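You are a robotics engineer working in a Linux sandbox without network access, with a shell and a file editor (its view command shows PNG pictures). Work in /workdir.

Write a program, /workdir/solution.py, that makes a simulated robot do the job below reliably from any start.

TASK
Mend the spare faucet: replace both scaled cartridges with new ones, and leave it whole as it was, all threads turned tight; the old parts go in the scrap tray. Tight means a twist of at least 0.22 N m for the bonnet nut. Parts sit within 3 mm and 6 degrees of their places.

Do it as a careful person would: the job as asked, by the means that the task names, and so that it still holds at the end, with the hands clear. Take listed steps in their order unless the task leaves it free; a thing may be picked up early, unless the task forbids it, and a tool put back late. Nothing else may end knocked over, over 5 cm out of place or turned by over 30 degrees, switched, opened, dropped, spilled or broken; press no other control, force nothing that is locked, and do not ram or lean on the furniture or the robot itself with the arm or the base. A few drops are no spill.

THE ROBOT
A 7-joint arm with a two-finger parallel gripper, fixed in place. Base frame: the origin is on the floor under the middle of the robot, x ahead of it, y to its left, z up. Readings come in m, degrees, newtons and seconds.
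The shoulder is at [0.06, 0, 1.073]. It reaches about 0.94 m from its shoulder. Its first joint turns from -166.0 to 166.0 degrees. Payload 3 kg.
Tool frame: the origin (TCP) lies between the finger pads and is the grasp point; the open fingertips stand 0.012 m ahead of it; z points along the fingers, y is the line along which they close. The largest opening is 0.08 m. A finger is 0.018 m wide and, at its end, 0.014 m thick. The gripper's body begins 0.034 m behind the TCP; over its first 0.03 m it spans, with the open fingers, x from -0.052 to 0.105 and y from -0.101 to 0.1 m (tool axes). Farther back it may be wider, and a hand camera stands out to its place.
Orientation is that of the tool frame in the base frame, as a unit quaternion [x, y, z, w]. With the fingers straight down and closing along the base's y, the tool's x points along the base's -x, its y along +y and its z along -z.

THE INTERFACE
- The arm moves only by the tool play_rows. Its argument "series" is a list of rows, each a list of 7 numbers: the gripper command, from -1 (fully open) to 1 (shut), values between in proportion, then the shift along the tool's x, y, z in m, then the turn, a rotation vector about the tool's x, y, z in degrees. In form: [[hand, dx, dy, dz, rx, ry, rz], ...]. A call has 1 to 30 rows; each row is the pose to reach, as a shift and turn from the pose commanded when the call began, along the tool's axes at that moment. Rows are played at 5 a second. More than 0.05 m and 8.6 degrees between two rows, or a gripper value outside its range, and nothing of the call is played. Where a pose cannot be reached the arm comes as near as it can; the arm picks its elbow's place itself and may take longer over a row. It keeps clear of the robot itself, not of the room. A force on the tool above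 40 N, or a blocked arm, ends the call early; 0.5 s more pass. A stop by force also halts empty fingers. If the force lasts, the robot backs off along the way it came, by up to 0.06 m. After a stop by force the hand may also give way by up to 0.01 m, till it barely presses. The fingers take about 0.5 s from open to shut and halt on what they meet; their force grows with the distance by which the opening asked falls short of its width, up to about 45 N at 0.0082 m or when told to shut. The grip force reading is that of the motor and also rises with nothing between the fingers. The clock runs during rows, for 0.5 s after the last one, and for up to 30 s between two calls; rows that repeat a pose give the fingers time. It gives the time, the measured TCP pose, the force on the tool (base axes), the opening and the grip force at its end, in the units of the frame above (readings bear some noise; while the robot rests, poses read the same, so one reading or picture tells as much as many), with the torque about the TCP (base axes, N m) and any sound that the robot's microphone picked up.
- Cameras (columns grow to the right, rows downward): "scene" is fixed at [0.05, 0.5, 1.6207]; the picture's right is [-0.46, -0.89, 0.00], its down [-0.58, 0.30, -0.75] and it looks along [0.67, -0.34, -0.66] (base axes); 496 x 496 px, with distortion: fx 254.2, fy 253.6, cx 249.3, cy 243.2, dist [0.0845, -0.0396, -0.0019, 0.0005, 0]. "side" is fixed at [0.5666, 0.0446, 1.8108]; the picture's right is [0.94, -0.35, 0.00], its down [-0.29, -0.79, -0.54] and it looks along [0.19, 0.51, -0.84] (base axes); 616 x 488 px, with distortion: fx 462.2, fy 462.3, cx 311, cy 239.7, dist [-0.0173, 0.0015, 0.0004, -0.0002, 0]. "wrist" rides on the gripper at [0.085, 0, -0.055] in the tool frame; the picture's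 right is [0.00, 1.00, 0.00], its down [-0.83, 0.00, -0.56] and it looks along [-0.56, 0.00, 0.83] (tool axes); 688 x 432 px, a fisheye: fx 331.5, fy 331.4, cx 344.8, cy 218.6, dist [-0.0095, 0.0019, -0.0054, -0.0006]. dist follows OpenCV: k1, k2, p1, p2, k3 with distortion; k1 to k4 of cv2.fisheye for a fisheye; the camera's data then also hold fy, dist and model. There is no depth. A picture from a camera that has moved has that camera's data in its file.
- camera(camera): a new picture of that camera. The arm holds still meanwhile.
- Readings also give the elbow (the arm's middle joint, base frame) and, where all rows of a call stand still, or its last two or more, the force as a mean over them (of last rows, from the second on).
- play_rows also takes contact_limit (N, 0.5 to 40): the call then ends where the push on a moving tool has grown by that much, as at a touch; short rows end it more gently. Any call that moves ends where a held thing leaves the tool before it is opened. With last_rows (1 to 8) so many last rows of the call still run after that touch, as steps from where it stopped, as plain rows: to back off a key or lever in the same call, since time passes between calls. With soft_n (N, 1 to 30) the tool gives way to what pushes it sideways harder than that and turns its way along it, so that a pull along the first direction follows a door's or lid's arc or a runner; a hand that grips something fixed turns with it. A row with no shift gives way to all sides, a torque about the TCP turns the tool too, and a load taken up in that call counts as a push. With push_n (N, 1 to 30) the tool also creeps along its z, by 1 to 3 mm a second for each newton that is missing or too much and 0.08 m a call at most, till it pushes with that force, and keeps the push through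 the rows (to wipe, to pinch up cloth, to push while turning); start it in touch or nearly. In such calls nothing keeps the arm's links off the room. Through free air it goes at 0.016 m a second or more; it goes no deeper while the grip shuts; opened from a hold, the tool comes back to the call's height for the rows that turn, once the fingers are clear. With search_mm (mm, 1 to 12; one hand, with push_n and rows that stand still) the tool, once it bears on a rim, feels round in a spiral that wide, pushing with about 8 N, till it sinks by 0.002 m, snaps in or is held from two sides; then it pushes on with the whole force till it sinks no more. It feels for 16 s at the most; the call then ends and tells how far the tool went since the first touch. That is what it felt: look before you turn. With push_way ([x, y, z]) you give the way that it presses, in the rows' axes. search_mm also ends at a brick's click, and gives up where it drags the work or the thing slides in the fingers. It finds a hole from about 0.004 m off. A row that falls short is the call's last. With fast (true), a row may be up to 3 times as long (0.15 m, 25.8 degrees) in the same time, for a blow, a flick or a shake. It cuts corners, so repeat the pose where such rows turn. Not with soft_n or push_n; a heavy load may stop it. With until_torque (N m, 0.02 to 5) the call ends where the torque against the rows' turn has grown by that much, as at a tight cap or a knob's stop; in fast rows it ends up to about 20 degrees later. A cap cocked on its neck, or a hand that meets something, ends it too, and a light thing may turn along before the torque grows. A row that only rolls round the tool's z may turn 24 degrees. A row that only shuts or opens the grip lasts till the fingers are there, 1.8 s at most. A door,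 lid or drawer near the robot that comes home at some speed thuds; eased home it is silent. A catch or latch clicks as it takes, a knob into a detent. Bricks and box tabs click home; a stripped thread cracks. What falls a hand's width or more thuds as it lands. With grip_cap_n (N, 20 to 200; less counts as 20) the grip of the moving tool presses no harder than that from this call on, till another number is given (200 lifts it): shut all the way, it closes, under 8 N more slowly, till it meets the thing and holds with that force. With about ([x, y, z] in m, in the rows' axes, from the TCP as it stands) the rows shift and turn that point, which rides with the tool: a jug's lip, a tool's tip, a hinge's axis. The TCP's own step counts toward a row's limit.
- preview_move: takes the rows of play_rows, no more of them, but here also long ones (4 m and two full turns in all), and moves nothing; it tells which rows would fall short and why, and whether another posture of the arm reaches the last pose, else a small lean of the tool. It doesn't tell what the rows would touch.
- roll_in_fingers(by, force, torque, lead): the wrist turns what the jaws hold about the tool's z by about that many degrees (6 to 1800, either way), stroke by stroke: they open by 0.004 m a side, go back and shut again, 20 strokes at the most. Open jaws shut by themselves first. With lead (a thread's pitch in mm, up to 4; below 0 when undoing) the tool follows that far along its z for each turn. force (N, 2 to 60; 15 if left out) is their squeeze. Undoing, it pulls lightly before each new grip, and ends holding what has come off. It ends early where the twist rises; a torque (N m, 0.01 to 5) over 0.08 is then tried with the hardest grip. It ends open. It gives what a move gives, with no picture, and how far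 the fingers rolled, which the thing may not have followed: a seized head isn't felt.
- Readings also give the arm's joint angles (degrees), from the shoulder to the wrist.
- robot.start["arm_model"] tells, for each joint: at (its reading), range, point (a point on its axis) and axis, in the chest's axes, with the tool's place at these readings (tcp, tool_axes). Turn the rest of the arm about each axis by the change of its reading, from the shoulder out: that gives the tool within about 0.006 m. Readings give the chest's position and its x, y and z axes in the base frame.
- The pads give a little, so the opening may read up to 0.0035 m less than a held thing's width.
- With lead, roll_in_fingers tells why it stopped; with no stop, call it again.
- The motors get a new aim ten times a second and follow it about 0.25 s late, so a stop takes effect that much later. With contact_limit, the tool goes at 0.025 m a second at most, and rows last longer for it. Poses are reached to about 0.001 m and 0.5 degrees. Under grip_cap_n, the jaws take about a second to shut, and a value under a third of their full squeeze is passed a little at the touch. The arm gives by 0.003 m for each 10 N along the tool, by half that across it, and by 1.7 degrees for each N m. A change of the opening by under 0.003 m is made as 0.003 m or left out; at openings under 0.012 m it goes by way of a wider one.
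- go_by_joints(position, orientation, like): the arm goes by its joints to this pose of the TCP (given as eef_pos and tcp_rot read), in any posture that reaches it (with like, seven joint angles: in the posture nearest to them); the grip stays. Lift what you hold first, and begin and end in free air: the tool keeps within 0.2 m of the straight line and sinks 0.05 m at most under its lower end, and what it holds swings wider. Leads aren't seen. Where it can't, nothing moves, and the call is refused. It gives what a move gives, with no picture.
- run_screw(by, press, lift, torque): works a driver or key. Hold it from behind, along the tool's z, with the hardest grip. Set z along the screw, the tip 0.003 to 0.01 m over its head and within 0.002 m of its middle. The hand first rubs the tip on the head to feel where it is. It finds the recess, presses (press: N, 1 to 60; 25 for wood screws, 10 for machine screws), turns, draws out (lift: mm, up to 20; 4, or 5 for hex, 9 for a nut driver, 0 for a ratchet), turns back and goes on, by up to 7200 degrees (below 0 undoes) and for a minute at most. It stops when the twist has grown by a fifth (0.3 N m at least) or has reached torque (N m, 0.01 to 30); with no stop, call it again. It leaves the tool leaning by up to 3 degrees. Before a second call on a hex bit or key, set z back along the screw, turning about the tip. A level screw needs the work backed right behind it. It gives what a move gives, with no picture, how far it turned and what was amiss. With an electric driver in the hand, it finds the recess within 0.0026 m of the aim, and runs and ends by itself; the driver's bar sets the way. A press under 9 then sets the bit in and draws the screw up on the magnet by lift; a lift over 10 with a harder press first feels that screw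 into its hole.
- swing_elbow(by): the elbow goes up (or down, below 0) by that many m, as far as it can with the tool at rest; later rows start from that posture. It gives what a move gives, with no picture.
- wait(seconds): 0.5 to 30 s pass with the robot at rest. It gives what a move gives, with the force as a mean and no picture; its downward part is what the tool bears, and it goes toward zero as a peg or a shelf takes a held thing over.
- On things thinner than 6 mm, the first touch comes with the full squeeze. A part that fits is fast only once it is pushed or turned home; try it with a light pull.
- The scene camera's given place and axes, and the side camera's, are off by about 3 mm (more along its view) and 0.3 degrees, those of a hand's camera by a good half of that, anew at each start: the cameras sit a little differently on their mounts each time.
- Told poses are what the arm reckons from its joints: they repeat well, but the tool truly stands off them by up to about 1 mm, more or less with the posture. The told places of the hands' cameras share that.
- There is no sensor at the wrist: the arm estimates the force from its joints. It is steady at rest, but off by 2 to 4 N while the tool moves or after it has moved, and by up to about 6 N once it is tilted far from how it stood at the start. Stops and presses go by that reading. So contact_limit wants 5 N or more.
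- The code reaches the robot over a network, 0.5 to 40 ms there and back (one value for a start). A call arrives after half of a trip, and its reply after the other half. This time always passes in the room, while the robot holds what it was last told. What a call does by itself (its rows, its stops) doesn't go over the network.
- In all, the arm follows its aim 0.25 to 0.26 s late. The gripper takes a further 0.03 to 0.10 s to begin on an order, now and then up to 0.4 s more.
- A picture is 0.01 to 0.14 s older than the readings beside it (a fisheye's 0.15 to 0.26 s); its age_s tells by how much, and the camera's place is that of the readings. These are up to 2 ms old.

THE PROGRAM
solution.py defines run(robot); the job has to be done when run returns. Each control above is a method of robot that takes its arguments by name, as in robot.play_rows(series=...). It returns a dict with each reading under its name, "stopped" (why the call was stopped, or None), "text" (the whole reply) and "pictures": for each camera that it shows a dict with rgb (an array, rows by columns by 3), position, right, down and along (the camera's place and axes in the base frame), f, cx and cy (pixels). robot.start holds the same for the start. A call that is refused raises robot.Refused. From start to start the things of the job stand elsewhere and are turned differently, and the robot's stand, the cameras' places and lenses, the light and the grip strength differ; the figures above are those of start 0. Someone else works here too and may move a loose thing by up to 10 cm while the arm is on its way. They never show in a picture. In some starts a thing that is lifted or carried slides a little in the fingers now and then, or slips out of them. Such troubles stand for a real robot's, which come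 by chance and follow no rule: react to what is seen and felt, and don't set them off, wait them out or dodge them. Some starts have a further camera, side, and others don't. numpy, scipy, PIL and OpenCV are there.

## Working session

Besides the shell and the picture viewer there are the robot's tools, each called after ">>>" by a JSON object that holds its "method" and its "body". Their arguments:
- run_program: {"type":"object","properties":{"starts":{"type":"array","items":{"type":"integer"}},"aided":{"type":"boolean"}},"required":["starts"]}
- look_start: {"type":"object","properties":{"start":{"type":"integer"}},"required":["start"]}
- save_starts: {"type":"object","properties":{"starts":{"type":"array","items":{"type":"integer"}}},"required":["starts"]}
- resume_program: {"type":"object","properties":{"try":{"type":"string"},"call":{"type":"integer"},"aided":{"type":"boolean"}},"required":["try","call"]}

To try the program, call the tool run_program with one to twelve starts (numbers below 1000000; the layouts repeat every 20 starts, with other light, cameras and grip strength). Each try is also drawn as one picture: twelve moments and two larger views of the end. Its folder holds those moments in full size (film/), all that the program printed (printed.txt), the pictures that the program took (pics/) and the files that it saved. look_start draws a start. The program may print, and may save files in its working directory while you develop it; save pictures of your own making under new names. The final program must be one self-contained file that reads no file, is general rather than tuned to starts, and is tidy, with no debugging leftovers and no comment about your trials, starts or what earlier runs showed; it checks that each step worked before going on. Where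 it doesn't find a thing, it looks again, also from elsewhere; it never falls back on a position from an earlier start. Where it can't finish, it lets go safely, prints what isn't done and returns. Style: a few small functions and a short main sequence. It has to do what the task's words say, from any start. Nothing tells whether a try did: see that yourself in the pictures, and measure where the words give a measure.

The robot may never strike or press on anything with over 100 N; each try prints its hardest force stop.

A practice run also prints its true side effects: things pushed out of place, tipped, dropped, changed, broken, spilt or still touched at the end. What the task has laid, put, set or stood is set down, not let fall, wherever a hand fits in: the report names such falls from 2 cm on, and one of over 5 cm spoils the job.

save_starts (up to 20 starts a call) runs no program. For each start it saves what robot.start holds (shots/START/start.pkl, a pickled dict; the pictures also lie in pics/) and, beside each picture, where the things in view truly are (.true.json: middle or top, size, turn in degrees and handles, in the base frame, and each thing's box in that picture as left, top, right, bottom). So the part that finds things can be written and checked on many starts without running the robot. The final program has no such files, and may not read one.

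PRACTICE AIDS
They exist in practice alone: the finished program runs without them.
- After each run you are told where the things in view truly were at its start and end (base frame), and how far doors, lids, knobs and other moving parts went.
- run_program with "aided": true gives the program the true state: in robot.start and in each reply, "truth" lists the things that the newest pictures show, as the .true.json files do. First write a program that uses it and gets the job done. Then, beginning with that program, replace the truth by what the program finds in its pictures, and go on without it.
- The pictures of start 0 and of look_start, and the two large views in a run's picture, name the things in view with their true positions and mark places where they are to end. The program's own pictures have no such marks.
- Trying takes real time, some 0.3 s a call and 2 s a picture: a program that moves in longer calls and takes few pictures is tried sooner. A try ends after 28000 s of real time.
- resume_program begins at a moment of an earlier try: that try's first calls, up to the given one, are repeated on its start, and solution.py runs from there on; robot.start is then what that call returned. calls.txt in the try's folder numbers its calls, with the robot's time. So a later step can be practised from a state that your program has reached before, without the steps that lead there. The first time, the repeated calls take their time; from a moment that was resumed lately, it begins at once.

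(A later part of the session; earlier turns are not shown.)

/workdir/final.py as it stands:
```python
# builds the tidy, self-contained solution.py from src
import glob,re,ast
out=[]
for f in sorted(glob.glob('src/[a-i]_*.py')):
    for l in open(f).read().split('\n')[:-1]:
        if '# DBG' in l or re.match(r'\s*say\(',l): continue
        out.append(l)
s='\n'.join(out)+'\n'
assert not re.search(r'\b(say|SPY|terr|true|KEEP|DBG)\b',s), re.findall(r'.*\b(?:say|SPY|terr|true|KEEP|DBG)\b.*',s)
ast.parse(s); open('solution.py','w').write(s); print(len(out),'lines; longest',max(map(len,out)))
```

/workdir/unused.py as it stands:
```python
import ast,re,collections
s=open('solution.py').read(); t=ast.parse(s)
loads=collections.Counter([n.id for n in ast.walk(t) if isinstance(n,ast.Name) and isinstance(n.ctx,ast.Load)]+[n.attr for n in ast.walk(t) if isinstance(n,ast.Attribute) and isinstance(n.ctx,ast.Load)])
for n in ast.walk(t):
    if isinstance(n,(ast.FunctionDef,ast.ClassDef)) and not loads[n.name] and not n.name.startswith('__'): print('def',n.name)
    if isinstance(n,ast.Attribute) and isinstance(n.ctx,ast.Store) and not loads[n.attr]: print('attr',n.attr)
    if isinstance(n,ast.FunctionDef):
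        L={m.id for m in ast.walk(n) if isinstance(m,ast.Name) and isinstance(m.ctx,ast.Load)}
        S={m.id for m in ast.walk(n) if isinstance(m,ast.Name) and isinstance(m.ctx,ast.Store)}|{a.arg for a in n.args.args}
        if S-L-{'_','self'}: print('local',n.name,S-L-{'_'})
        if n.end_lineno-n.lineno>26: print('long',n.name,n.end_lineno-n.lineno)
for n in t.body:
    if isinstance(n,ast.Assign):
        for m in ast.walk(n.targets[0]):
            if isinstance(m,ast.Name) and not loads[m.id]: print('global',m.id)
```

```bash
cd /workdir && cp -r src src_072 && python3 final.py && python3 unused.py; awk 'length>120' solution.py | head; wc -l solution.py; grep -n -E 'say\(|SPY|DBG|open\(|pickle|truth' solution.py | head
```

```text
1710 lines; longest 120
def run
long route 29
global NO_ROOM
global AMPLE
1710 solution.py
```

>>> {"method": "run_program", "body": {"starts": [593,595,600,584,585,586,587,588,589,590,591,592]}}

```text
start 593: the program ran to its end; ended at 893 s after 473 calls; force stops 0; side effects: none; picture: runs/072_start593/film.png
truly, at the start (base frame, m): spare faucet middle [0.596, 0.454, 0.919], turned -77.0 degrees; brass cartridge middle [0.631, 0.695, 0.9], turned -98.0 degrees; trim sleeve middle [0.608, 0.534, 0.928], turned -77.0 degrees; brass cartridge middle [0.572, 0.649, 0.894], turned 2.0 degrees; trim sleeve middle [0.643, 0.388, 0.928], turned -77.0 degrees; hot knob middle [0.608, 0.534, 0.968], turned -77.0 degrees; cold knob middle [0.643, 0.388, 0.968], turned -77.0 degrees; scrap tray top [0.596, 0.243, 0.864], turned -91.0 degrees
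truly, at the end (base frame, m): spare faucet middle [0.596, 0.455, 0.919], turned -77.0 degrees; brass cartridge middle [0.607, 0.535, 0.94], turned -61.0 degrees; trim sleeve middle [0.607, 0.535, 0.928], turned -77.0 degrees; brass cartridge middle [0.643, 0.389, 0.94], turned -4.0 degrees; trim sleeve middle [0.643, 0.389, 0.928], turned -75.0 degrees; hot knob middle [0.608, 0.535, 0.968], turned -77.0 degrees; cold knob middle [0.643, 0.389, 0.968], turned -75.0 degrees; scaled cartridge middle [0.6, 0.242, 0.898], turned -76.0 degrees; scaled cartridge middle [0.645, 0.258, 0.898], turned -79.0 degrees; scrap tray top [0.596, 0.243, 0.864], turned -91.0 degrees; glass blending bowl middle [0.812, 0.372, 0.885], turned -90.0 degrees; scrap tray middle [0.596, 0.243, 0.872], turned -91.0 degrees; salt crock middle [0.818, 0.235, 0.898], turned -90.0 degrees; vitamin tablet middle [0.776, 0.574, 0.867], turned -90.0 degrees; tablet press middle [0.85, 0.48, 0.886], turned -90.0 degrees; tablet press lever middle [0.943, 0.48, 1.017], turned to 95.0 degrees (shut 0.0, open 95.0)
truly, parts that move: tablet press lever turns from 0 (shut) to 95 (open) degrees: 95 at the start, 95 to 95 on the way, 95 at the end; top right bench drawer slides from 0 (shut) to 359 (open) mm: 0 at the start, 0 to 0 on the way, 0 at the end; saturday morning lid turns from 0 (shut) to 110 (open) degrees: -0 at the start, -0 to -0 on the way, -0 at the end; friday morning lid turns from 0 (shut) to 110 (open) degrees: -0 at the start, -0 to -0 on the way, -0 at the end; thursday morning lid turns from 0 (shut) to 110 (open) degrees: -0 at the start, -0 to -0 on the way, -0 at the end; wednesday morning lid turns from 0 (shut) to 110 (open) degrees: -0 at the start, -0 to -0 on the way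, -0 at the end; tuesday morning lid turns from 0 (shut) to 110 (open) degrees: -0 at the start, -0 to -0 on the way, -0 at the end
Both cartridges are replaced.

start 595: the program ran to its end; ended at 853 s after 474 calls; force stops 0; side effects: none; picture: runs/072_start595/film.png
truly, at the start (base frame, m): spare faucet middle [0.561, 0.344, 0.919], turned -90.0 degrees; brass cartridge middle [0.517, 0.544, 0.894], turned 35.0 degrees; trim sleeve middle [0.592, 0.419, 0.928], turned -90.0 degrees; brass cartridge middle [0.466, 0.582, 0.894], turned -33.0 degrees; trim sleeve middle [0.591, 0.269, 0.928], turned -90.0 degrees; hot knob middle [0.592, 0.419, 0.968], turned -90.0 degrees; cold knob middle [0.591, 0.269, 0.968], turned -90.0 degrees; scrap tray top [0.517, 0.126, 0.864], turned -84.0 degrees; scrap tray middle [0.517, 0.126, 0.872], turned -84.0 degrees; glass blending bowl middle [0.762, 0.272, 0.885], turned -90.0 degrees; salt crock middle [0.768, 0.135, 0.898], turned -90.0 degrees; vitamin tablet middle [0.726, 0.474, 0.867], turned -90.0 degrees; cartridge holder middle [0.605, 0.545, 0.871], turned -90.0 degrees; tablet press middle [0.8, 0.38, 0.886], turned -90.0 degrees; tablet press lever middle [0.893, 0.38, 1.017], turned to 95.0 degrees (shut 0.0, open 95.0); calcium tablet middle [0.754, 0.474, 0.867], turned -90.0 degrees
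truly, at the end (base frame, m): spare faucet middle [0.561, 0.345, 0.919], turned -90.0 degrees; brass cartridge middle [0.592, 0.42, 0.94], turned 35.0 degrees; trim sleeve middle [0.591, 0.421, 0.928], turned -91.0 degrees; brass cartridge middle [0.59, 0.27, 0.94], turned -32.0 degrees; trim sleeve middle [0.59, 0.271, 0.928], turned -90.0 degrees; hot knob middle [0.591, 0.42, 0.968], turned -91.0 degrees; cold knob middle [0.59, 0.27, 0.968], turned -87.0 degrees; scaled cartridge middle [0.517, 0.123, 0.898], turned -91.0 degrees; scaled cartridge middle [0.555, 0.145, 0.898], turned -107.0 degrees; scrap tray top [0.517, 0.126, 0.864], turned -84.0 degrees; glass blending bowl middle [0.762, 0.272, 0.885], turned -90.0 degrees; scrap tray middle [0.517, 0.126, 0.872], turned -84.0 degrees; salt crock middle [0.768, 0.135, 0.898], turned -90.0 degrees; tablet press middle [0.8, 0.38, 0.886], turned -90.0 degrees; vitamin tablet middle [0.726, 0.474, 0.867], turned -90.0 degrees; tablet press lever middle [0.893, 0.38, 1.017], turned to 95.0 degrees (shut 0.0, open 95.0)
truly, parts that move: tablet press lever turns from 0 (shut) to 95 (open) degrees: 95 at the start, 95 to 95 on the way, 95 at the end; saturday morning lid turns from 0 (shut) to 110 (open) degrees: -0 at the start, -0 to -0 on the way, -0 at the end; friday morning lid turns from 0 (shut) to 110 (open) degrees: -0 at the start, -0 to -0 on the way, -0 at the end; top right bench drawer slides from 0 (shut) to 359 (open) mm: 0 at the start, 0 to 0 on the way, 0 at the end; thursday morning lid turns from 0 (shut) to 110 (open) degrees: -0 at the start, -0 to -0 on the way, -0 at the end; wednesday morning lid turns from 0 (shut) to 110 (open) degrees: -0 at the start, -0 to -0 on the way, -0 at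 the end
Both cartridges are replaced.

start 600: the program ran to its end; ended at 999 s after 537 calls; force stops 0; side effects: none; picture: runs/072_start600/film.png
truly, at the start (base frame, m): spare faucet middle [0.606, 0.457, 0.919], turned -86.0 degrees; brass cartridge middle [0.648, 0.632, 0.9], turned -70.0 degrees; trim sleeve middle [0.63, 0.534, 0.928], turned -86.0 degrees; brass cartridge middle [0.701, 0.651, 0.9], turned -70.0 degrees; trim sleeve middle [0.641, 0.385, 0.928], turned -86.0 degrees; hot knob middle [0.63, 0.534, 0.968], turned -86.0 degrees; cold knob middle [0.641, 0.385, 0.968], turned -86.0 degrees; scrap tray top [0.636, 0.237, 0.864], turned -103.0 degrees
truly, at the end (base frame, m): spare faucet middle [0.605, 0.457, 0.919], turned -86.0 degrees; brass cartridge middle [0.64, 0.385, 0.94], turned -74.0 degrees; trim sleeve middle [0.631, 0.534, 0.928], turned -86.0 degrees; brass cartridge middle [0.63, 0.534, 0.94], turned -67.0 degrees; trim sleeve middle [0.64, 0.385, 0.928], turned -85.0 degrees; hot knob middle [0.63, 0.534, 0.968], turned -86.0 degrees; cold knob middle [0.64, 0.384, 0.968], turned -83.0 degrees; scaled cartridge middle [0.638, 0.236, 0.898], turned -83.0 degrees; scaled cartridge middle [0.674, 0.242, 0.898], turned -147.0 degrees; scrap tray top [0.636, 0.237, 0.864], turned -103.0 degrees; scrap tray middle [0.636, 0.237, 0.872], turned -103.0 degrees; glass blending bowl middle [0.812, 0.372, 0.885], turned -90.0 degrees; salt crock middle [0.818, 0.235, 0.898], turned -90.0 degrees; tablet press middle [0.85, 0.48, 0.886], turned -90.0 degrees; tablet press lever middle [0.943, 0.48, 1.017], turned to 95.0 degrees (shut 0.0, open 95.0); calcium tablet middle [0.804, 0.574, 0.867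], turned -90.0 degrees
truly, parts that move: tablet press lever turns from 0 (shut) to 95 (open) degrees: 95 at the start, 95 to 95 on the way, 95 at the end; top right bench drawer slides from 0 (shut) to 359 (open) mm: 0 at the start, 0 to 0 on the way, 0 at the end; saturday morning lid turns from 0 (shut) to 110 (open) degrees: -0 at the start, -0 to -0 on the way, -0 at the end; friday morning lid turns from 0 (shut) to 110 (open) degrees: -0 at the start, -0 to -0 on the way, -0 at the end; thursday morning lid turns from 0 (shut) to 110 (open) degrees: -0 at the start, -0 to -0 on the way, -0 at the end
Both cartridges are replaced.

start 584: the program ran to its end; ended at 804 s after 437 calls; force stops 0; side effects: none; picture: runs/072_start584/film.png
truly, at the start (base frame, m): spare faucet middle [0.448, 0.453, 0.919], turned -86.0 degrees; brass cartridge middle [0.596, 0.582, 0.894], turned 54.0 degrees; trim sleeve middle [0.472, 0.53, 0.928], turned -86.0 degrees; brass cartridge middle [0.591, 0.5, 0.894], turned -52.0 degrees; trim sleeve middle [0.483, 0.381, 0.928], turned -86.0 degrees; hot knob middle [0.472, 0.53, 0.968], turned -86.0 degrees; cold knob middle [0.483, 0.381, 0.968], turned -86.0 degrees; scrap tray top [0.528, 0.233, 0.864], turned -85.0 degrees
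truly, at the end (base frame, m): spare faucet middle [0.448, 0.453, 0.919], turned -86.0 degrees; brass cartridge middle [0.484, 0.381, 0.94], turned 53.0 degrees; trim sleeve middle [0.472, 0.529, 0.928], turned -83.0 degrees; brass cartridge middle [0.472, 0.53, 0.94], turned -55.0 degrees; trim sleeve middle [0.483, 0.381, 0.928], turned -85.0 degrees; hot knob middle [0.472, 0.53, 0.968], turned -84.0 degrees; cold knob middle [0.484, 0.381, 0.968], turned -85.0 degrees; scaled cartridge middle [0.534, 0.228, 0.898], turned -86.0 degrees; scaled cartridge middle [0.57, 0.25, 0.898], turned -87.0 degrees; scrap tray top [0.528, 0.233, 0.864], turned -85.0 degrees; scrap tray middle [0.528, 0.233, 0.872], turned -85.0 degrees; glass blending bowl middle [0.712, 0.372, 0.885], turned -90.0 degrees; salt crock middle [0.718, 0.235, 0.898], turned -90.0 degrees; vitamin tablet middle [0.676, 0.574, 0.867], turned -90.0 degrees; cartridge holder middle [0.555, 0.645, 0.871], turned -90.0 degrees; tablet press middle [0.75, 0.48, 0.886], turned -90.0 degrees
truly, parts that move: saturday morning lid turns from 0 (shut) to 110 (open) degrees: -0 at the start, -0 to -0 on the way, -0 at the end; top right bench drawer slides from 0 (shut) to 359 (open) mm: 0 at the start, 0 to 0 on the way, 0 at the end; friday morning lid turns from 0 (shut) to 110 (open) degrees: -0 at the start, -0 to -0 on the way, -0 at the end
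Both cartridges are replaced.

start 585: the program ran to its end; ended at 865 s after 471 calls; force stops 0; side effects: none; picture: runs/072_start585/film.png
truly, at the start (base frame, m): spare faucet middle [0.489, 0.4, 0.919], turned -93.0 degrees; brass cartridge middle [0.455, 0.56, 0.894], turned -65.0 degrees; trim sleeve middle [0.522, 0.474, 0.928], turned -93.0 degrees; brass cartridge middle [0.445, 0.624, 0.894], turned 36.0 degrees; trim sleeve middle [0.515, 0.324, 0.928], turned -93.0 degrees; hot knob middle [0.522, 0.474, 0.968], turned -93.0 degrees; cold knob middle [0.515, 0.324, 0.968], turned -93.0 degrees; scrap tray top [0.477, 0.185, 0.864], turned -102.0 degrees; scrap tray middle [0.477, 0.185, 0.872], turned -102.0 degrees
truly, at the end (base frame, m): spare faucet middle [0.488, 0.4, 0.919], turned -92.0 degrees; brass cartridge middle [0.52, 0.474, 0.94], turned -68.0 degrees; trim sleeve middle [0.521, 0.474, 0.928], turned -91.0 degrees; brass cartridge middle [0.515, 0.325, 0.94], turned 34.0 degrees; trim sleeve middle [0.514, 0.325, 0.928], turned -89.0 degrees; hot knob middle [0.52, 0.474, 0.968], turned -90.0 degrees; cold knob middle [0.514, 0.324, 0.968], turned -90.0 degrees; scaled cartridge middle [0.481, 0.183, 0.898], turned -90.0 degrees; scaled cartridge middle [0.526, 0.19, 0.898], turned -124.0 degrees; scrap tray top [0.477, 0.185, 0.864], turned -102.0 degrees; scrap tray middle [0.477, 0.185, 0.872], turned -102.0 degrees; glass blending bowl middle [0.712, 0.322, 0.885], turned -90.0 degrees; salt crock middle [0.718, 0.185, 0.898], turned -90.0 degrees; vitamin tablet middle [0.676, 0.524, 0.867], turned -90.0 degrees; tablet press middle [0.75, 0.43, 0.886], turned -90.0 degrees; cartridge holder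 middle [0.555, 0.595, 0.871], turned -90.0 degrees
truly, parts that move: tablet press lever turns from 0 (shut) to 95 (open) degrees: 95 at the start, 95 to 95 on the way, 95 at the end; saturday morning lid turns from 0 (shut) to 110 (open) degrees: -0 at the start, -0 to -0 on the way, -0 at the end; friday morning lid turns from 0 (shut) to 110 (open) degrees: -0 at the start, -0 to -0 on the way, -0 at the end; top right bench drawer slides from 0 (shut) to 359 (open) mm: 0 at the start, 0 to 0 on the way, 0 at the end; thursday morning lid turns from 0 (shut) to 110 (open) degrees: -0 at the start, -0 to -0 on the way, -0 at the end; wednesday morning lid turns from 0 (shut) to 110 (open) degrees: -0 at the start, -0 to -0 on the way, -0 at the end
Trouble with the bonnet nut: the bonnet nut is not where it should be.
Both cartridges are replaced.

start 586: the program ran to its end; ended at 849 s after 483 calls; force stops 0; side effects: none; picture: runs/072_start586/film.png
truly, at the start (base frame, m): spare faucet middle [0.535, 0.47, 0.919], turned -80.0 degrees; brass cartridge middle [0.667, 0.36, 0.894], turned 94.0 degrees; trim sleeve middle [0.551, 0.549, 0.928], turned -80.0 degrees; brass cartridge middle [0.607, 0.659, 0.9], turned -95.0 degrees; trim sleeve middle [0.576, 0.401, 0.928], turned -80.0 degrees; hot knob middle [0.551, 0.549, 0.968], turned -80.0 degrees; cold knob middle [0.576, 0.401, 0.968], turned -80.0 degrees; scrap tray top [0.555, 0.244, 0.864], turned -93.0 degrees; scrap tray middle [0.555, 0.244, 0.872], turned -93.0 degrees; salt crock middle [0.768, 0.235, 0.898], turned -90.0 degrees
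truly, at the end (base frame, m): spare faucet middle [0.535, 0.47, 0.919], turned -80.0 degrees; brass cartridge middle [0.577, 0.401, 0.94], turned 94.0 degrees; trim sleeve middle [0.553, 0.55, 0.928], turned -81.0 degrees; brass cartridge middle [0.552, 0.549, 0.94], turned -53.0 degrees; trim sleeve middle [0.577, 0.402, 0.928], turned -80.0 degrees; hot knob middle [0.552, 0.549, 0.968], turned -80.0 degrees; cold knob middle [0.577, 0.401, 0.968], turned -83.0 degrees; scaled cartridge middle [0.562, 0.243, 0.898], turned -79.0 degrees; scaled cartridge middle [0.517, 0.228, 0.898], turned -83.0 degrees; scrap tray top [0.555, 0.244, 0.864], turned -93.0 degrees; scrap tray middle [0.555, 0.244, 0.872], turned -93.0 degrees; glass blending bowl middle [0.762, 0.372, 0.885], turned -90.0 degrees; vitamin tablet middle [0.726, 0.574, 0.867], turned -90.0 degrees; salt crock middle [0.768, 0.235, 0.898], turned -90.0 degrees; tablet press middle [0.8, 0.48, 0.886], turned -90.0 degrees; calcium tablet middle [0.754, 0.574, 0.867], turned -90.0 degrees
truly, parts that move: tablet press lever turns from 0 (shut) to 95 (open) degrees: 95 at the start, 95 to 95 on the way, 95 at the end; saturday morning lid turns from 0 (shut) to 110 (open) degrees: -0 at the start, -0 to -0 on the way, -0 at the end; top right bench drawer slides from 0 (shut) to 359 (open) mm: 0 at the start, 0 to 0 on the way, 0 at the end; friday morning lid turns from 0 (shut) to 110 (open) degrees: -0 at the start, -0 to -0 on the way, -0 at the end; thursday morning lid turns from 0 (shut) to 110 (open) degrees: -0 at the start, -0 to -0 on the way, -0 at the end; wednesday morning lid turns from 0 (shut) to 110 (open) degrees: -0 at the start, -0 to -0 on the way, -0 at the end
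Both cartridges are replaced.

start 587: the program ran to its end; ended at 830 s after 456 calls; force stops 0; side effects: none; picture: runs/072_start587/film.png
truly, at the start (base frame, m): spare faucet middle [0.557, 0.305, 0.919], turned -96.0 degrees; brass cartridge middle [0.502, 0.469, 0.894], turned 90.0 degrees; trim sleeve middle [0.594, 0.377, 0.928], turned -96.0 degrees; brass cartridge middle [0.705, 0.179, 0.894], turned -73.0 degrees; trim sleeve middle [0.579, 0.227, 0.928], turned -96.0 degrees; hot knob middle [0.594, 0.377, 0.968], turned -96.0 degrees; cold knob middle [0.579, 0.227, 0.968], turned -96.0 degrees; scrap tray top [0.626, 0.087, 0.864], turned -86.0 degrees
truly, at the end (base frame, m): spare faucet middle [0.557, 0.305, 0.919], turned -96.0 degrees; brass cartridge middle [0.595, 0.377, 0.94], turned 89.0 degrees; trim sleeve middle [0.595, 0.377, 0.928], turned -98.0 degrees; brass cartridge middle [0.579, 0.227, 0.94], turned -73.0 degrees; trim sleeve middle [0.579, 0.228, 0.928], turned -95.0 degrees; hot knob middle [0.594, 0.376, 0.968], turned -98.0 degrees; cold knob middle [0.579, 0.227, 0.968], turned -95.0 degrees; scaled cartridge middle [0.63, 0.084, 0.898], turned -92.0 degrees; scaled cartridge middle [0.675, 0.108, 0.898], turned -99.0 degrees; scrap tray top [0.626, 0.087, 0.864], turned -86.0 degrees; scrap tray middle [0.626, 0.087, 0.872], turned -86.0 degrees; glass blending bowl middle [0.812, 0.222, 0.885], turned -90.0 degrees; salt crock middle [0.818, 0.085, 0.898], turned -90.0 degrees; vitamin tablet middle [0.776, 0.424, 0.867], turned -90.0 degrees; cartridge holder middle [0.655, 0.495, 0.871], turned -90.0 degrees; tablet press middle [0.85, 0.33, 0.886], turned -90.0 degrees
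truly, parts that move: saturday morning lid turns from 0 (shut) to 110 (open) degrees: -0 at the start, -0 to -0 on the way, -0 at the end; friday morning lid turns from 0 (shut) to 110 (open) degrees: -0 at the start, -0 to -0 on the way, -0 at the end; top right bench drawer slides from 0 (shut) to 359 (open) mm: 0 at the start, 0 to 0 on the way, 0 at the end
Both cartridges are replaced.

start 588: the program ran to its end; ended at 857 s after 460 calls; force stops 0; side effects: none; picture: runs/072_start588/film.png
truly, at the start (base frame, m): spare faucet middle [0.498, 0.506, 0.919], turned -107.0 degrees; brass cartridge middle [0.469, 0.694, 0.894], turned 10.0 degrees; trim sleeve middle [0.549, 0.569, 0.928], turned -107.0 degrees; brass cartridge middle [0.421, 0.735, 0.894], turned -73.0 degrees; trim sleeve middle [0.504, 0.426, 0.928], turned -107.0 degrees; hot knob middle [0.549, 0.569, 0.968], turned -107.0 degrees; cold knob middle [0.504, 0.426, 0.968], turned -107.0 degrees; scrap tray top [0.529, 0.273, 0.864], turned -93.0 degrees
truly, at the end (base frame, m): spare faucet middle [0.498, 0.506, 0.919], turned -107.0 degrees; brass cartridge middle [0.549, 0.569, 0.94], turned 8.0 degrees; trim sleeve middle [0.549, 0.569, 0.928], turned -108.0 degrees; brass cartridge middle [0.504, 0.425, 0.94], turned -75.0 degrees; trim sleeve middle [0.504, 0.426, 0.928], turned -107.0 degrees; hot knob middle [0.548, 0.568, 0.968], turned -108.0 degrees; cold knob middle [0.504, 0.425, 0.968], turned -108.0 degrees; scaled cartridge middle [0.531, 0.272, 0.898], turned -107.0 degrees; scaled cartridge middle [0.495, 0.25, 0.898], turned -109.0 degrees; scrap tray top [0.529, 0.273, 0.864], turned -93.0 degrees; scrap tray middle [0.529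, 0.273, 0.872], turned -93.0 degrees; glass blending bowl middle [0.712, 0.422, 0.885], turned -90.0 degrees; salt crock middle [0.718, 0.285, 0.898], turned -90.0 degrees; vitamin tablet middle [0.676, 0.624, 0.867], turned -90.0 degrees; tablet press middle [0.75, 0.53, 0.886], turned -90.0 degrees; cartridge holder middle [0.555, 0.695, 0.871], turned -90.0 degrees
truly, parts that move: tablet press lever turns from 0 (shut) to 95 (open) degrees: 95 at the start, 95 to 95 on the way, 95 at the end; saturday morning lid turns from 0 (shut) to 110 (open) degrees: -0 at the start, -0 to -0 on the way, -0 at the end; top right bench drawer slides from 0 (shut) to 359 (open) mm: 0 at the start, 0 to 0 on the way, 0 at the end; friday morning lid turns from 0 (shut) to 110 (open) degrees: -0 at the start, -0 to -0 on the way, -0 at the end; thursday morning lid turns from 0 (shut) to 110 (open) degrees: -0 at the start, -0 to -0 on the way, -0 at the end; wednesday morning lid turns from 0 (shut) to 110 (open) degrees: -0 at the start, -0 to -0 on the way, -0 at the end
Both cartridges are replaced.

start 589: the program ran to its end; ended at 865 s after 486 calls; force stops 1, the hardest at 40 N; side effects: none; picture: runs/072_start589/film.png
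truly, at the start (base frame, m): spare faucet middle [0.518, 0.367, 0.919], turned -86.0 degrees; brass cartridge middle [0.546, 0.557, 0.9], turned -66.0 degrees; trim sleeve middle [0.543, 0.443, 0.928], turned -86.0 degrees; brass cartridge middle [0.441, 0.585, 0.894], turned 159.0 degrees; trim sleeve middle [0.553, 0.294, 0.928], turned -86.0 degrees; hot knob middle [0.543, 0.443, 0.968], turned -86.0 degrees; cold knob middle [0.553, 0.294, 0.968], turned -86.0 degrees; scrap tray top [0.51, 0.157, 0.864], turned -82.0 degrees; scrap tray middle [0.51, 0.157, 0.872], turned -82.0 degrees; cartridge holder middle [0.571, 0.568, 0.871], turned -66.0 degrees; vitamin tablet middle [0.676, 0.474, 0.867], turned -90.0 degrees
truly, at the end (base frame, m): spare faucet middle [0.518, 0.367, 0.919], turned -86.0 degrees; brass cartridge middle [0.542, 0.444, 0.94], turned -67.0 degrees; trim sleeve middle [0.542, 0.445, 0.928], turned -85.0 degrees; brass cartridge middle [0.553, 0.294, 0.94], turned 157.0 degrees; trim sleeve middle [0.553, 0.295, 0.928], turned -85.0 degrees; hot knob middle [0.542, 0.444, 0.968], turned -87.0 degrees; cold knob middle [0.552, 0.294, 0.968], turned -85.0 degrees; scaled cartridge middle [0.518, 0.152, 0.898], turned -84.0 degrees; scaled cartridge middle [0.555, 0.174, 0.898], turned -93.0 degrees; scrap tray top [0.51, 0.157, 0.864], turned -82.0 degrees; glass blending bowl middle [0.712, 0.272, 0.885], turned -90.0 degrees; scrap tray middle [0.51, 0.157, 0.872], turned -82.0 degrees; salt crock middle [0.718, 0.135, 0.898], turned -90.0 degrees; vitamin tablet middle [0.676, 0.474, 0.867], turned -90.0 degrees; tablet press middle [0.75, 0.38, 0.886], turned -90.0 degrees; tablet press lever middle [0.843, 0.38, 1.017], turned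 to 95.0 degrees (shut 0.0, open 95.0)
truly, parts that move: tablet press lever turns from 0 (shut) to 95 (open) degrees: 95 at the start, 95 to 95 on the way, 95 at the end; saturday morning lid turns from 0 (shut) to 110 (open) degrees: -0 at the start, -0 to -0 on the way, -0 at the end; friday morning lid turns from 0 (shut) to 110 (open) degrees: -0 at the start, -0 to -0 on the way, -0 at the end; thursday morning lid turns from 0 (shut) to 110 (open) degrees: -0 at the start, -0 to -0 on the way, -0 at the end; top right bench drawer slides from 0 (shut) to 359 (open) mm: 0 at the start, 0 to 0 on the way, 0 at the end; wednesday morning lid turns from 0 (shut) to 110 (open) degrees: -0 at the start, -0 to -0 on the way, -0 at the end
Trouble with the bonnet nut: the bonnet nut is not where it should be.
Both cartridges are replaced.

start 590: the program ran to its end; ended at 1030 s after 555 calls; force stops 0; side effects: none; picture: runs/072_start590/film.png
truly, at the start (base frame, m): spare faucet middle [0.563, 0.466, 0.919], turned -93.0 degrees; brass cartridge middle [0.705, 0.362, 0.894], turned -147.0 degrees; trim sleeve middle [0.597, 0.539, 0.928], turned -93.0 degrees; brass cartridge middle [0.683, 0.527, 0.894], turned -95.0 degrees; trim sleeve middle [0.589, 0.389, 0.928], turned -93.0 degrees; hot knob middle [0.598, 0.539, 0.968], turned -93.0 degrees; cold knob middle [0.589, 0.389, 0.968], turned -93.0 degrees; scrap tray top [0.651, 0.235, 0.864], turned -97.0 degrees
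truly, at the end (base frame, m): spare faucet middle [0.564, 0.465, 0.919], turned -93.0 degrees; brass cartridge middle [0.59, 0.388, 0.94], turned -145.0 degrees; trim sleeve middle [0.599, 0.538, 0.928], turned -93.0 degrees; brass cartridge middle [0.598, 0.538, 0.94], turned -99.0 degrees; trim sleeve middle [0.59, 0.389, 0.928], turned -94.0 degrees; hot knob middle [0.598, 0.538, 0.968], turned -92.0 degrees; cold knob middle [0.59, 0.388, 0.968], turned -95.0 degrees; scaled cartridge middle [0.66, 0.235, 0.898], turned -91.0 degrees; scaled cartridge middle [0.622, 0.22, 0.898], turned -127.0 degrees; scrap tray top [0.651, 0.235, 0.864], turned -97.0 degrees; scrap tray middle [0.651, 0.235, 0.872], turned -97.0 degrees; glass blending bowl middle [0.812, 0.372, 0.885], turned -90.0 degrees; salt crock middle [0.818, 0.235, 0.898], turned -90.0 degrees; vitamin tablet middle [0.776, 0.574, 0.867], turned -90.0 degrees; cartridge holder middle [0.655, 0.645, 0.871], turned -90.0 degrees; tablet press middle [0.85, 0.48, 0.886], turned -90.0 degrees
truly, parts that move: saturday morning lid turns from 0 (shut) to 110 (open) degrees: -0 at the start, -0 to -0 on the way, -0 at the end; top right bench drawer slides from 0 (shut) to 359 (open) mm: 0 at the start, 0 to 0 on the way, 0 at the end; friday morning lid turns from 0 (shut) to 110 (open) degrees: -0 at the start, -0 to -0 on the way, -0 at the end; tablet press lever turns from 0 (shut) to 95 (open) degrees: 95 at the start, 95 to 95 on the way, 95 at the end
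Trouble with the bonnet nut: the part slipped out of the fingers.
Trouble with the bonnet nut: the bonnet nut is not where it should be.
Both cartridges are replaced.

start 591: the program ran to its end; ended at 943 s after 539 calls; force stops 0; side effects: none; picture: runs/072_start591/film.png
truly, at the start (base frame, m): spare faucet middle [0.593, 0.445, 0.919], turned -94.0 degrees; brass cartridge middle [0.53, 0.648, 0.894], turned -114.0 degrees; trim sleeve middle [0.628, 0.518, 0.928], turned -94.0 degrees; brass cartridge middle [0.694, 0.66, 0.9], turned -111.0 degrees; trim sleeve middle [0.618, 0.368, 0.928], turned -94.0 degrees; hot knob middle [0.628, 0.518, 0.968], turned -94.0 degrees; cold knob middle [0.618, 0.368, 0.968], turned -94.0 degrees; scrap tray top [0.574, 0.223, 0.864], turned -89.0 degrees; scrap tray middle [0.574, 0.223, 0.872], turned -89.0 degrees
truly, at the end (base frame, m): spare faucet middle [0.593, 0.444, 0.919], turned -93.0 degrees; brass cartridge middle [0.619, 0.368, 0.94], turned -117.0 degrees; trim sleeve middle [0.627, 0.518, 0.928], turned -93.0 degrees; brass cartridge middle [0.627, 0.517, 0.94], turned -106.0 degrees; trim sleeve middle [0.619, 0.369, 0.928], turned -93.0 degrees; hot knob middle [0.627, 0.518, 0.968], turned -93.0 degrees; cold knob middle [0.618, 0.368, 0.968], turned -92.0 degrees; scaled cartridge middle [0.578, 0.221, 0.898], turned -93.0 degrees; scaled cartridge middle [0.548, 0.197, 0.898], turned -99.0 degrees; scrap tray top [0.575, 0.223, 0.864], turned -89.0 degrees; scrap tray middle [0.575, 0.223, 0.872], turned -89.0 degrees; glass blending bowl middle [0.812, 0.372, 0.885], turned -90.0 degrees; salt crock middle [0.818, 0.235, 0.898], turned -90.0 degrees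; vitamin tablet middle [0.776, 0.574, 0.867], turned -90.0 degrees; tablet press middle [0.85, 0.48, 0.886], turned -90.0 degrees; calcium tablet middle [0.804, 0.574, 0.867], turned -90.0 degrees
truly, parts that move: tablet press lever turns from 0 (shut) to 95 (open) degrees: 95 at the start, 95 to 95 on the way, 95 at the end; top right bench drawer slides from 0 (shut) to 359 (open) mm: 0 at the start, 0 to 0 on the way, 0 at the end; saturday morning lid turns from 0 (shut) to 110 (open) degrees: -0 at the start, -0 to -0 on the way, -0 at the end; friday morning lid turns from 0 (shut) to 110 (open) degrees: -0 at the start, -0 to -0 on the way, -0 at the end; thursday morning lid turns from 0 (shut) to 110 (open) degrees: -0 at the start, -0 to -0 on the way, -0 at the end
Both cartridges are replaced.

start 592: the program ran to its end; ended at 800 s after 434 calls; force stops 0; side effects: none; picture: runs/072_start592/film.png
truly, at the start (base frame, m): spare faucet middle [0.433, 0.504, 0.919], turned -84.0 degrees; brass cartridge middle [0.498, 0.692, 0.9], turned -96.0 degrees; trim sleeve middle [0.454, 0.582, 0.928], turned -84.0 degrees; brass cartridge middle [0.57, 0.381, 0.894], turned -172.0 degrees; trim sleeve middle [0.471, 0.433, 0.928], turned -84.0 degrees; hot knob middle [0.454, 0.582, 0.968], turned -84.0 degrees; cold knob middle [0.471, 0.433, 0.968], turned -84.0 degrees; scrap tray top [0.436, 0.29, 0.864], turned -98.0 degrees
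truly, at the end (base frame, m): spare faucet middle [0.433, 0.505, 0.919], turned -84.0 degrees; brass cartridge middle [0.454, 0.583, 0.94], turned -75.0 degrees; trim sleeve middle [0.455, 0.582, 0.928], turned -84.0 degrees; brass cartridge middle [0.47, 0.433, 0.94], turned -175.0 degrees; trim sleeve middle [0.47, 0.435, 0.928], turned -80.0 degrees; hot knob middle [0.454, 0.583, 0.968], turned -83.0 degrees; cold knob middle [0.471, 0.433, 0.968], turned -82.0 degrees; scaled cartridge middle [0.443, 0.288, 0.898], turned -83.0 degrees; scaled cartridge middle [0.397, 0.302, 0.898], turned -85.0 degrees; scrap tray top [0.436, 0.29, 0.864], turned -98.0 degrees; scrap tray middle [0.436, 0.29, 0.872], turned -98.0 degrees; glass blending bowl middle [0.662, 0.422, 0.885], turned -90.0 degrees; salt crock middle [0.668, 0.285, 0.898], turned -90.0 degrees; vitamin tablet middle [0.626, 0.624, 0.867], turned -90.0 degrees; tablet press middle [0.7, 0.53, 0.886], turned -90.0 degrees; cartridge holder middle [0.526, 0.689, 0.871], turned -96.0 degrees
truly, parts that move: saturday morning lid turns from 0 (shut) to 110 (open) degrees: -0 at the start, -0 to -0 on the way, -0 at the end; friday morning lid turns from 0 (shut) to 110 (open) degrees: -0 at the start, -0 to -0 on the way, -0 at the end; tablet press lever turns from 0 (shut) to 95 (open) degrees: 95 at the start, 95 to 95 on the way, 95 at the end; top right bench drawer slides from 0 (shut) to 359 (open) mm: 0 at the start, 0 to 0 on the way, 0 at the end
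Both cartridges are replaced.
```

```bash
cd /workdir && cp solution.py v/solution_072.py && ls runs/072_start589 runs/072_start589/film && cat runs/072_start589/printed.txt && grep -v -E 'play_rows$|camera$' runs/072_start589/calls.txt | head -5
```

```text
runs/072_start589:
calls.txt
film
film.png
pics
printed.txt
solution.py

runs/072_start589/film:
00_0s.png
01_22s.png
02_80s.png
03_108s.png
04_156s.png
05_196s.png
06_276s.png
07_361s.png
08_502s.png
09_619s.png
10_810s.png
11_865s.png
Trouble with the bonnet nut: the bonnet nut is not where it should be.
Both cartridges are replaced.
```

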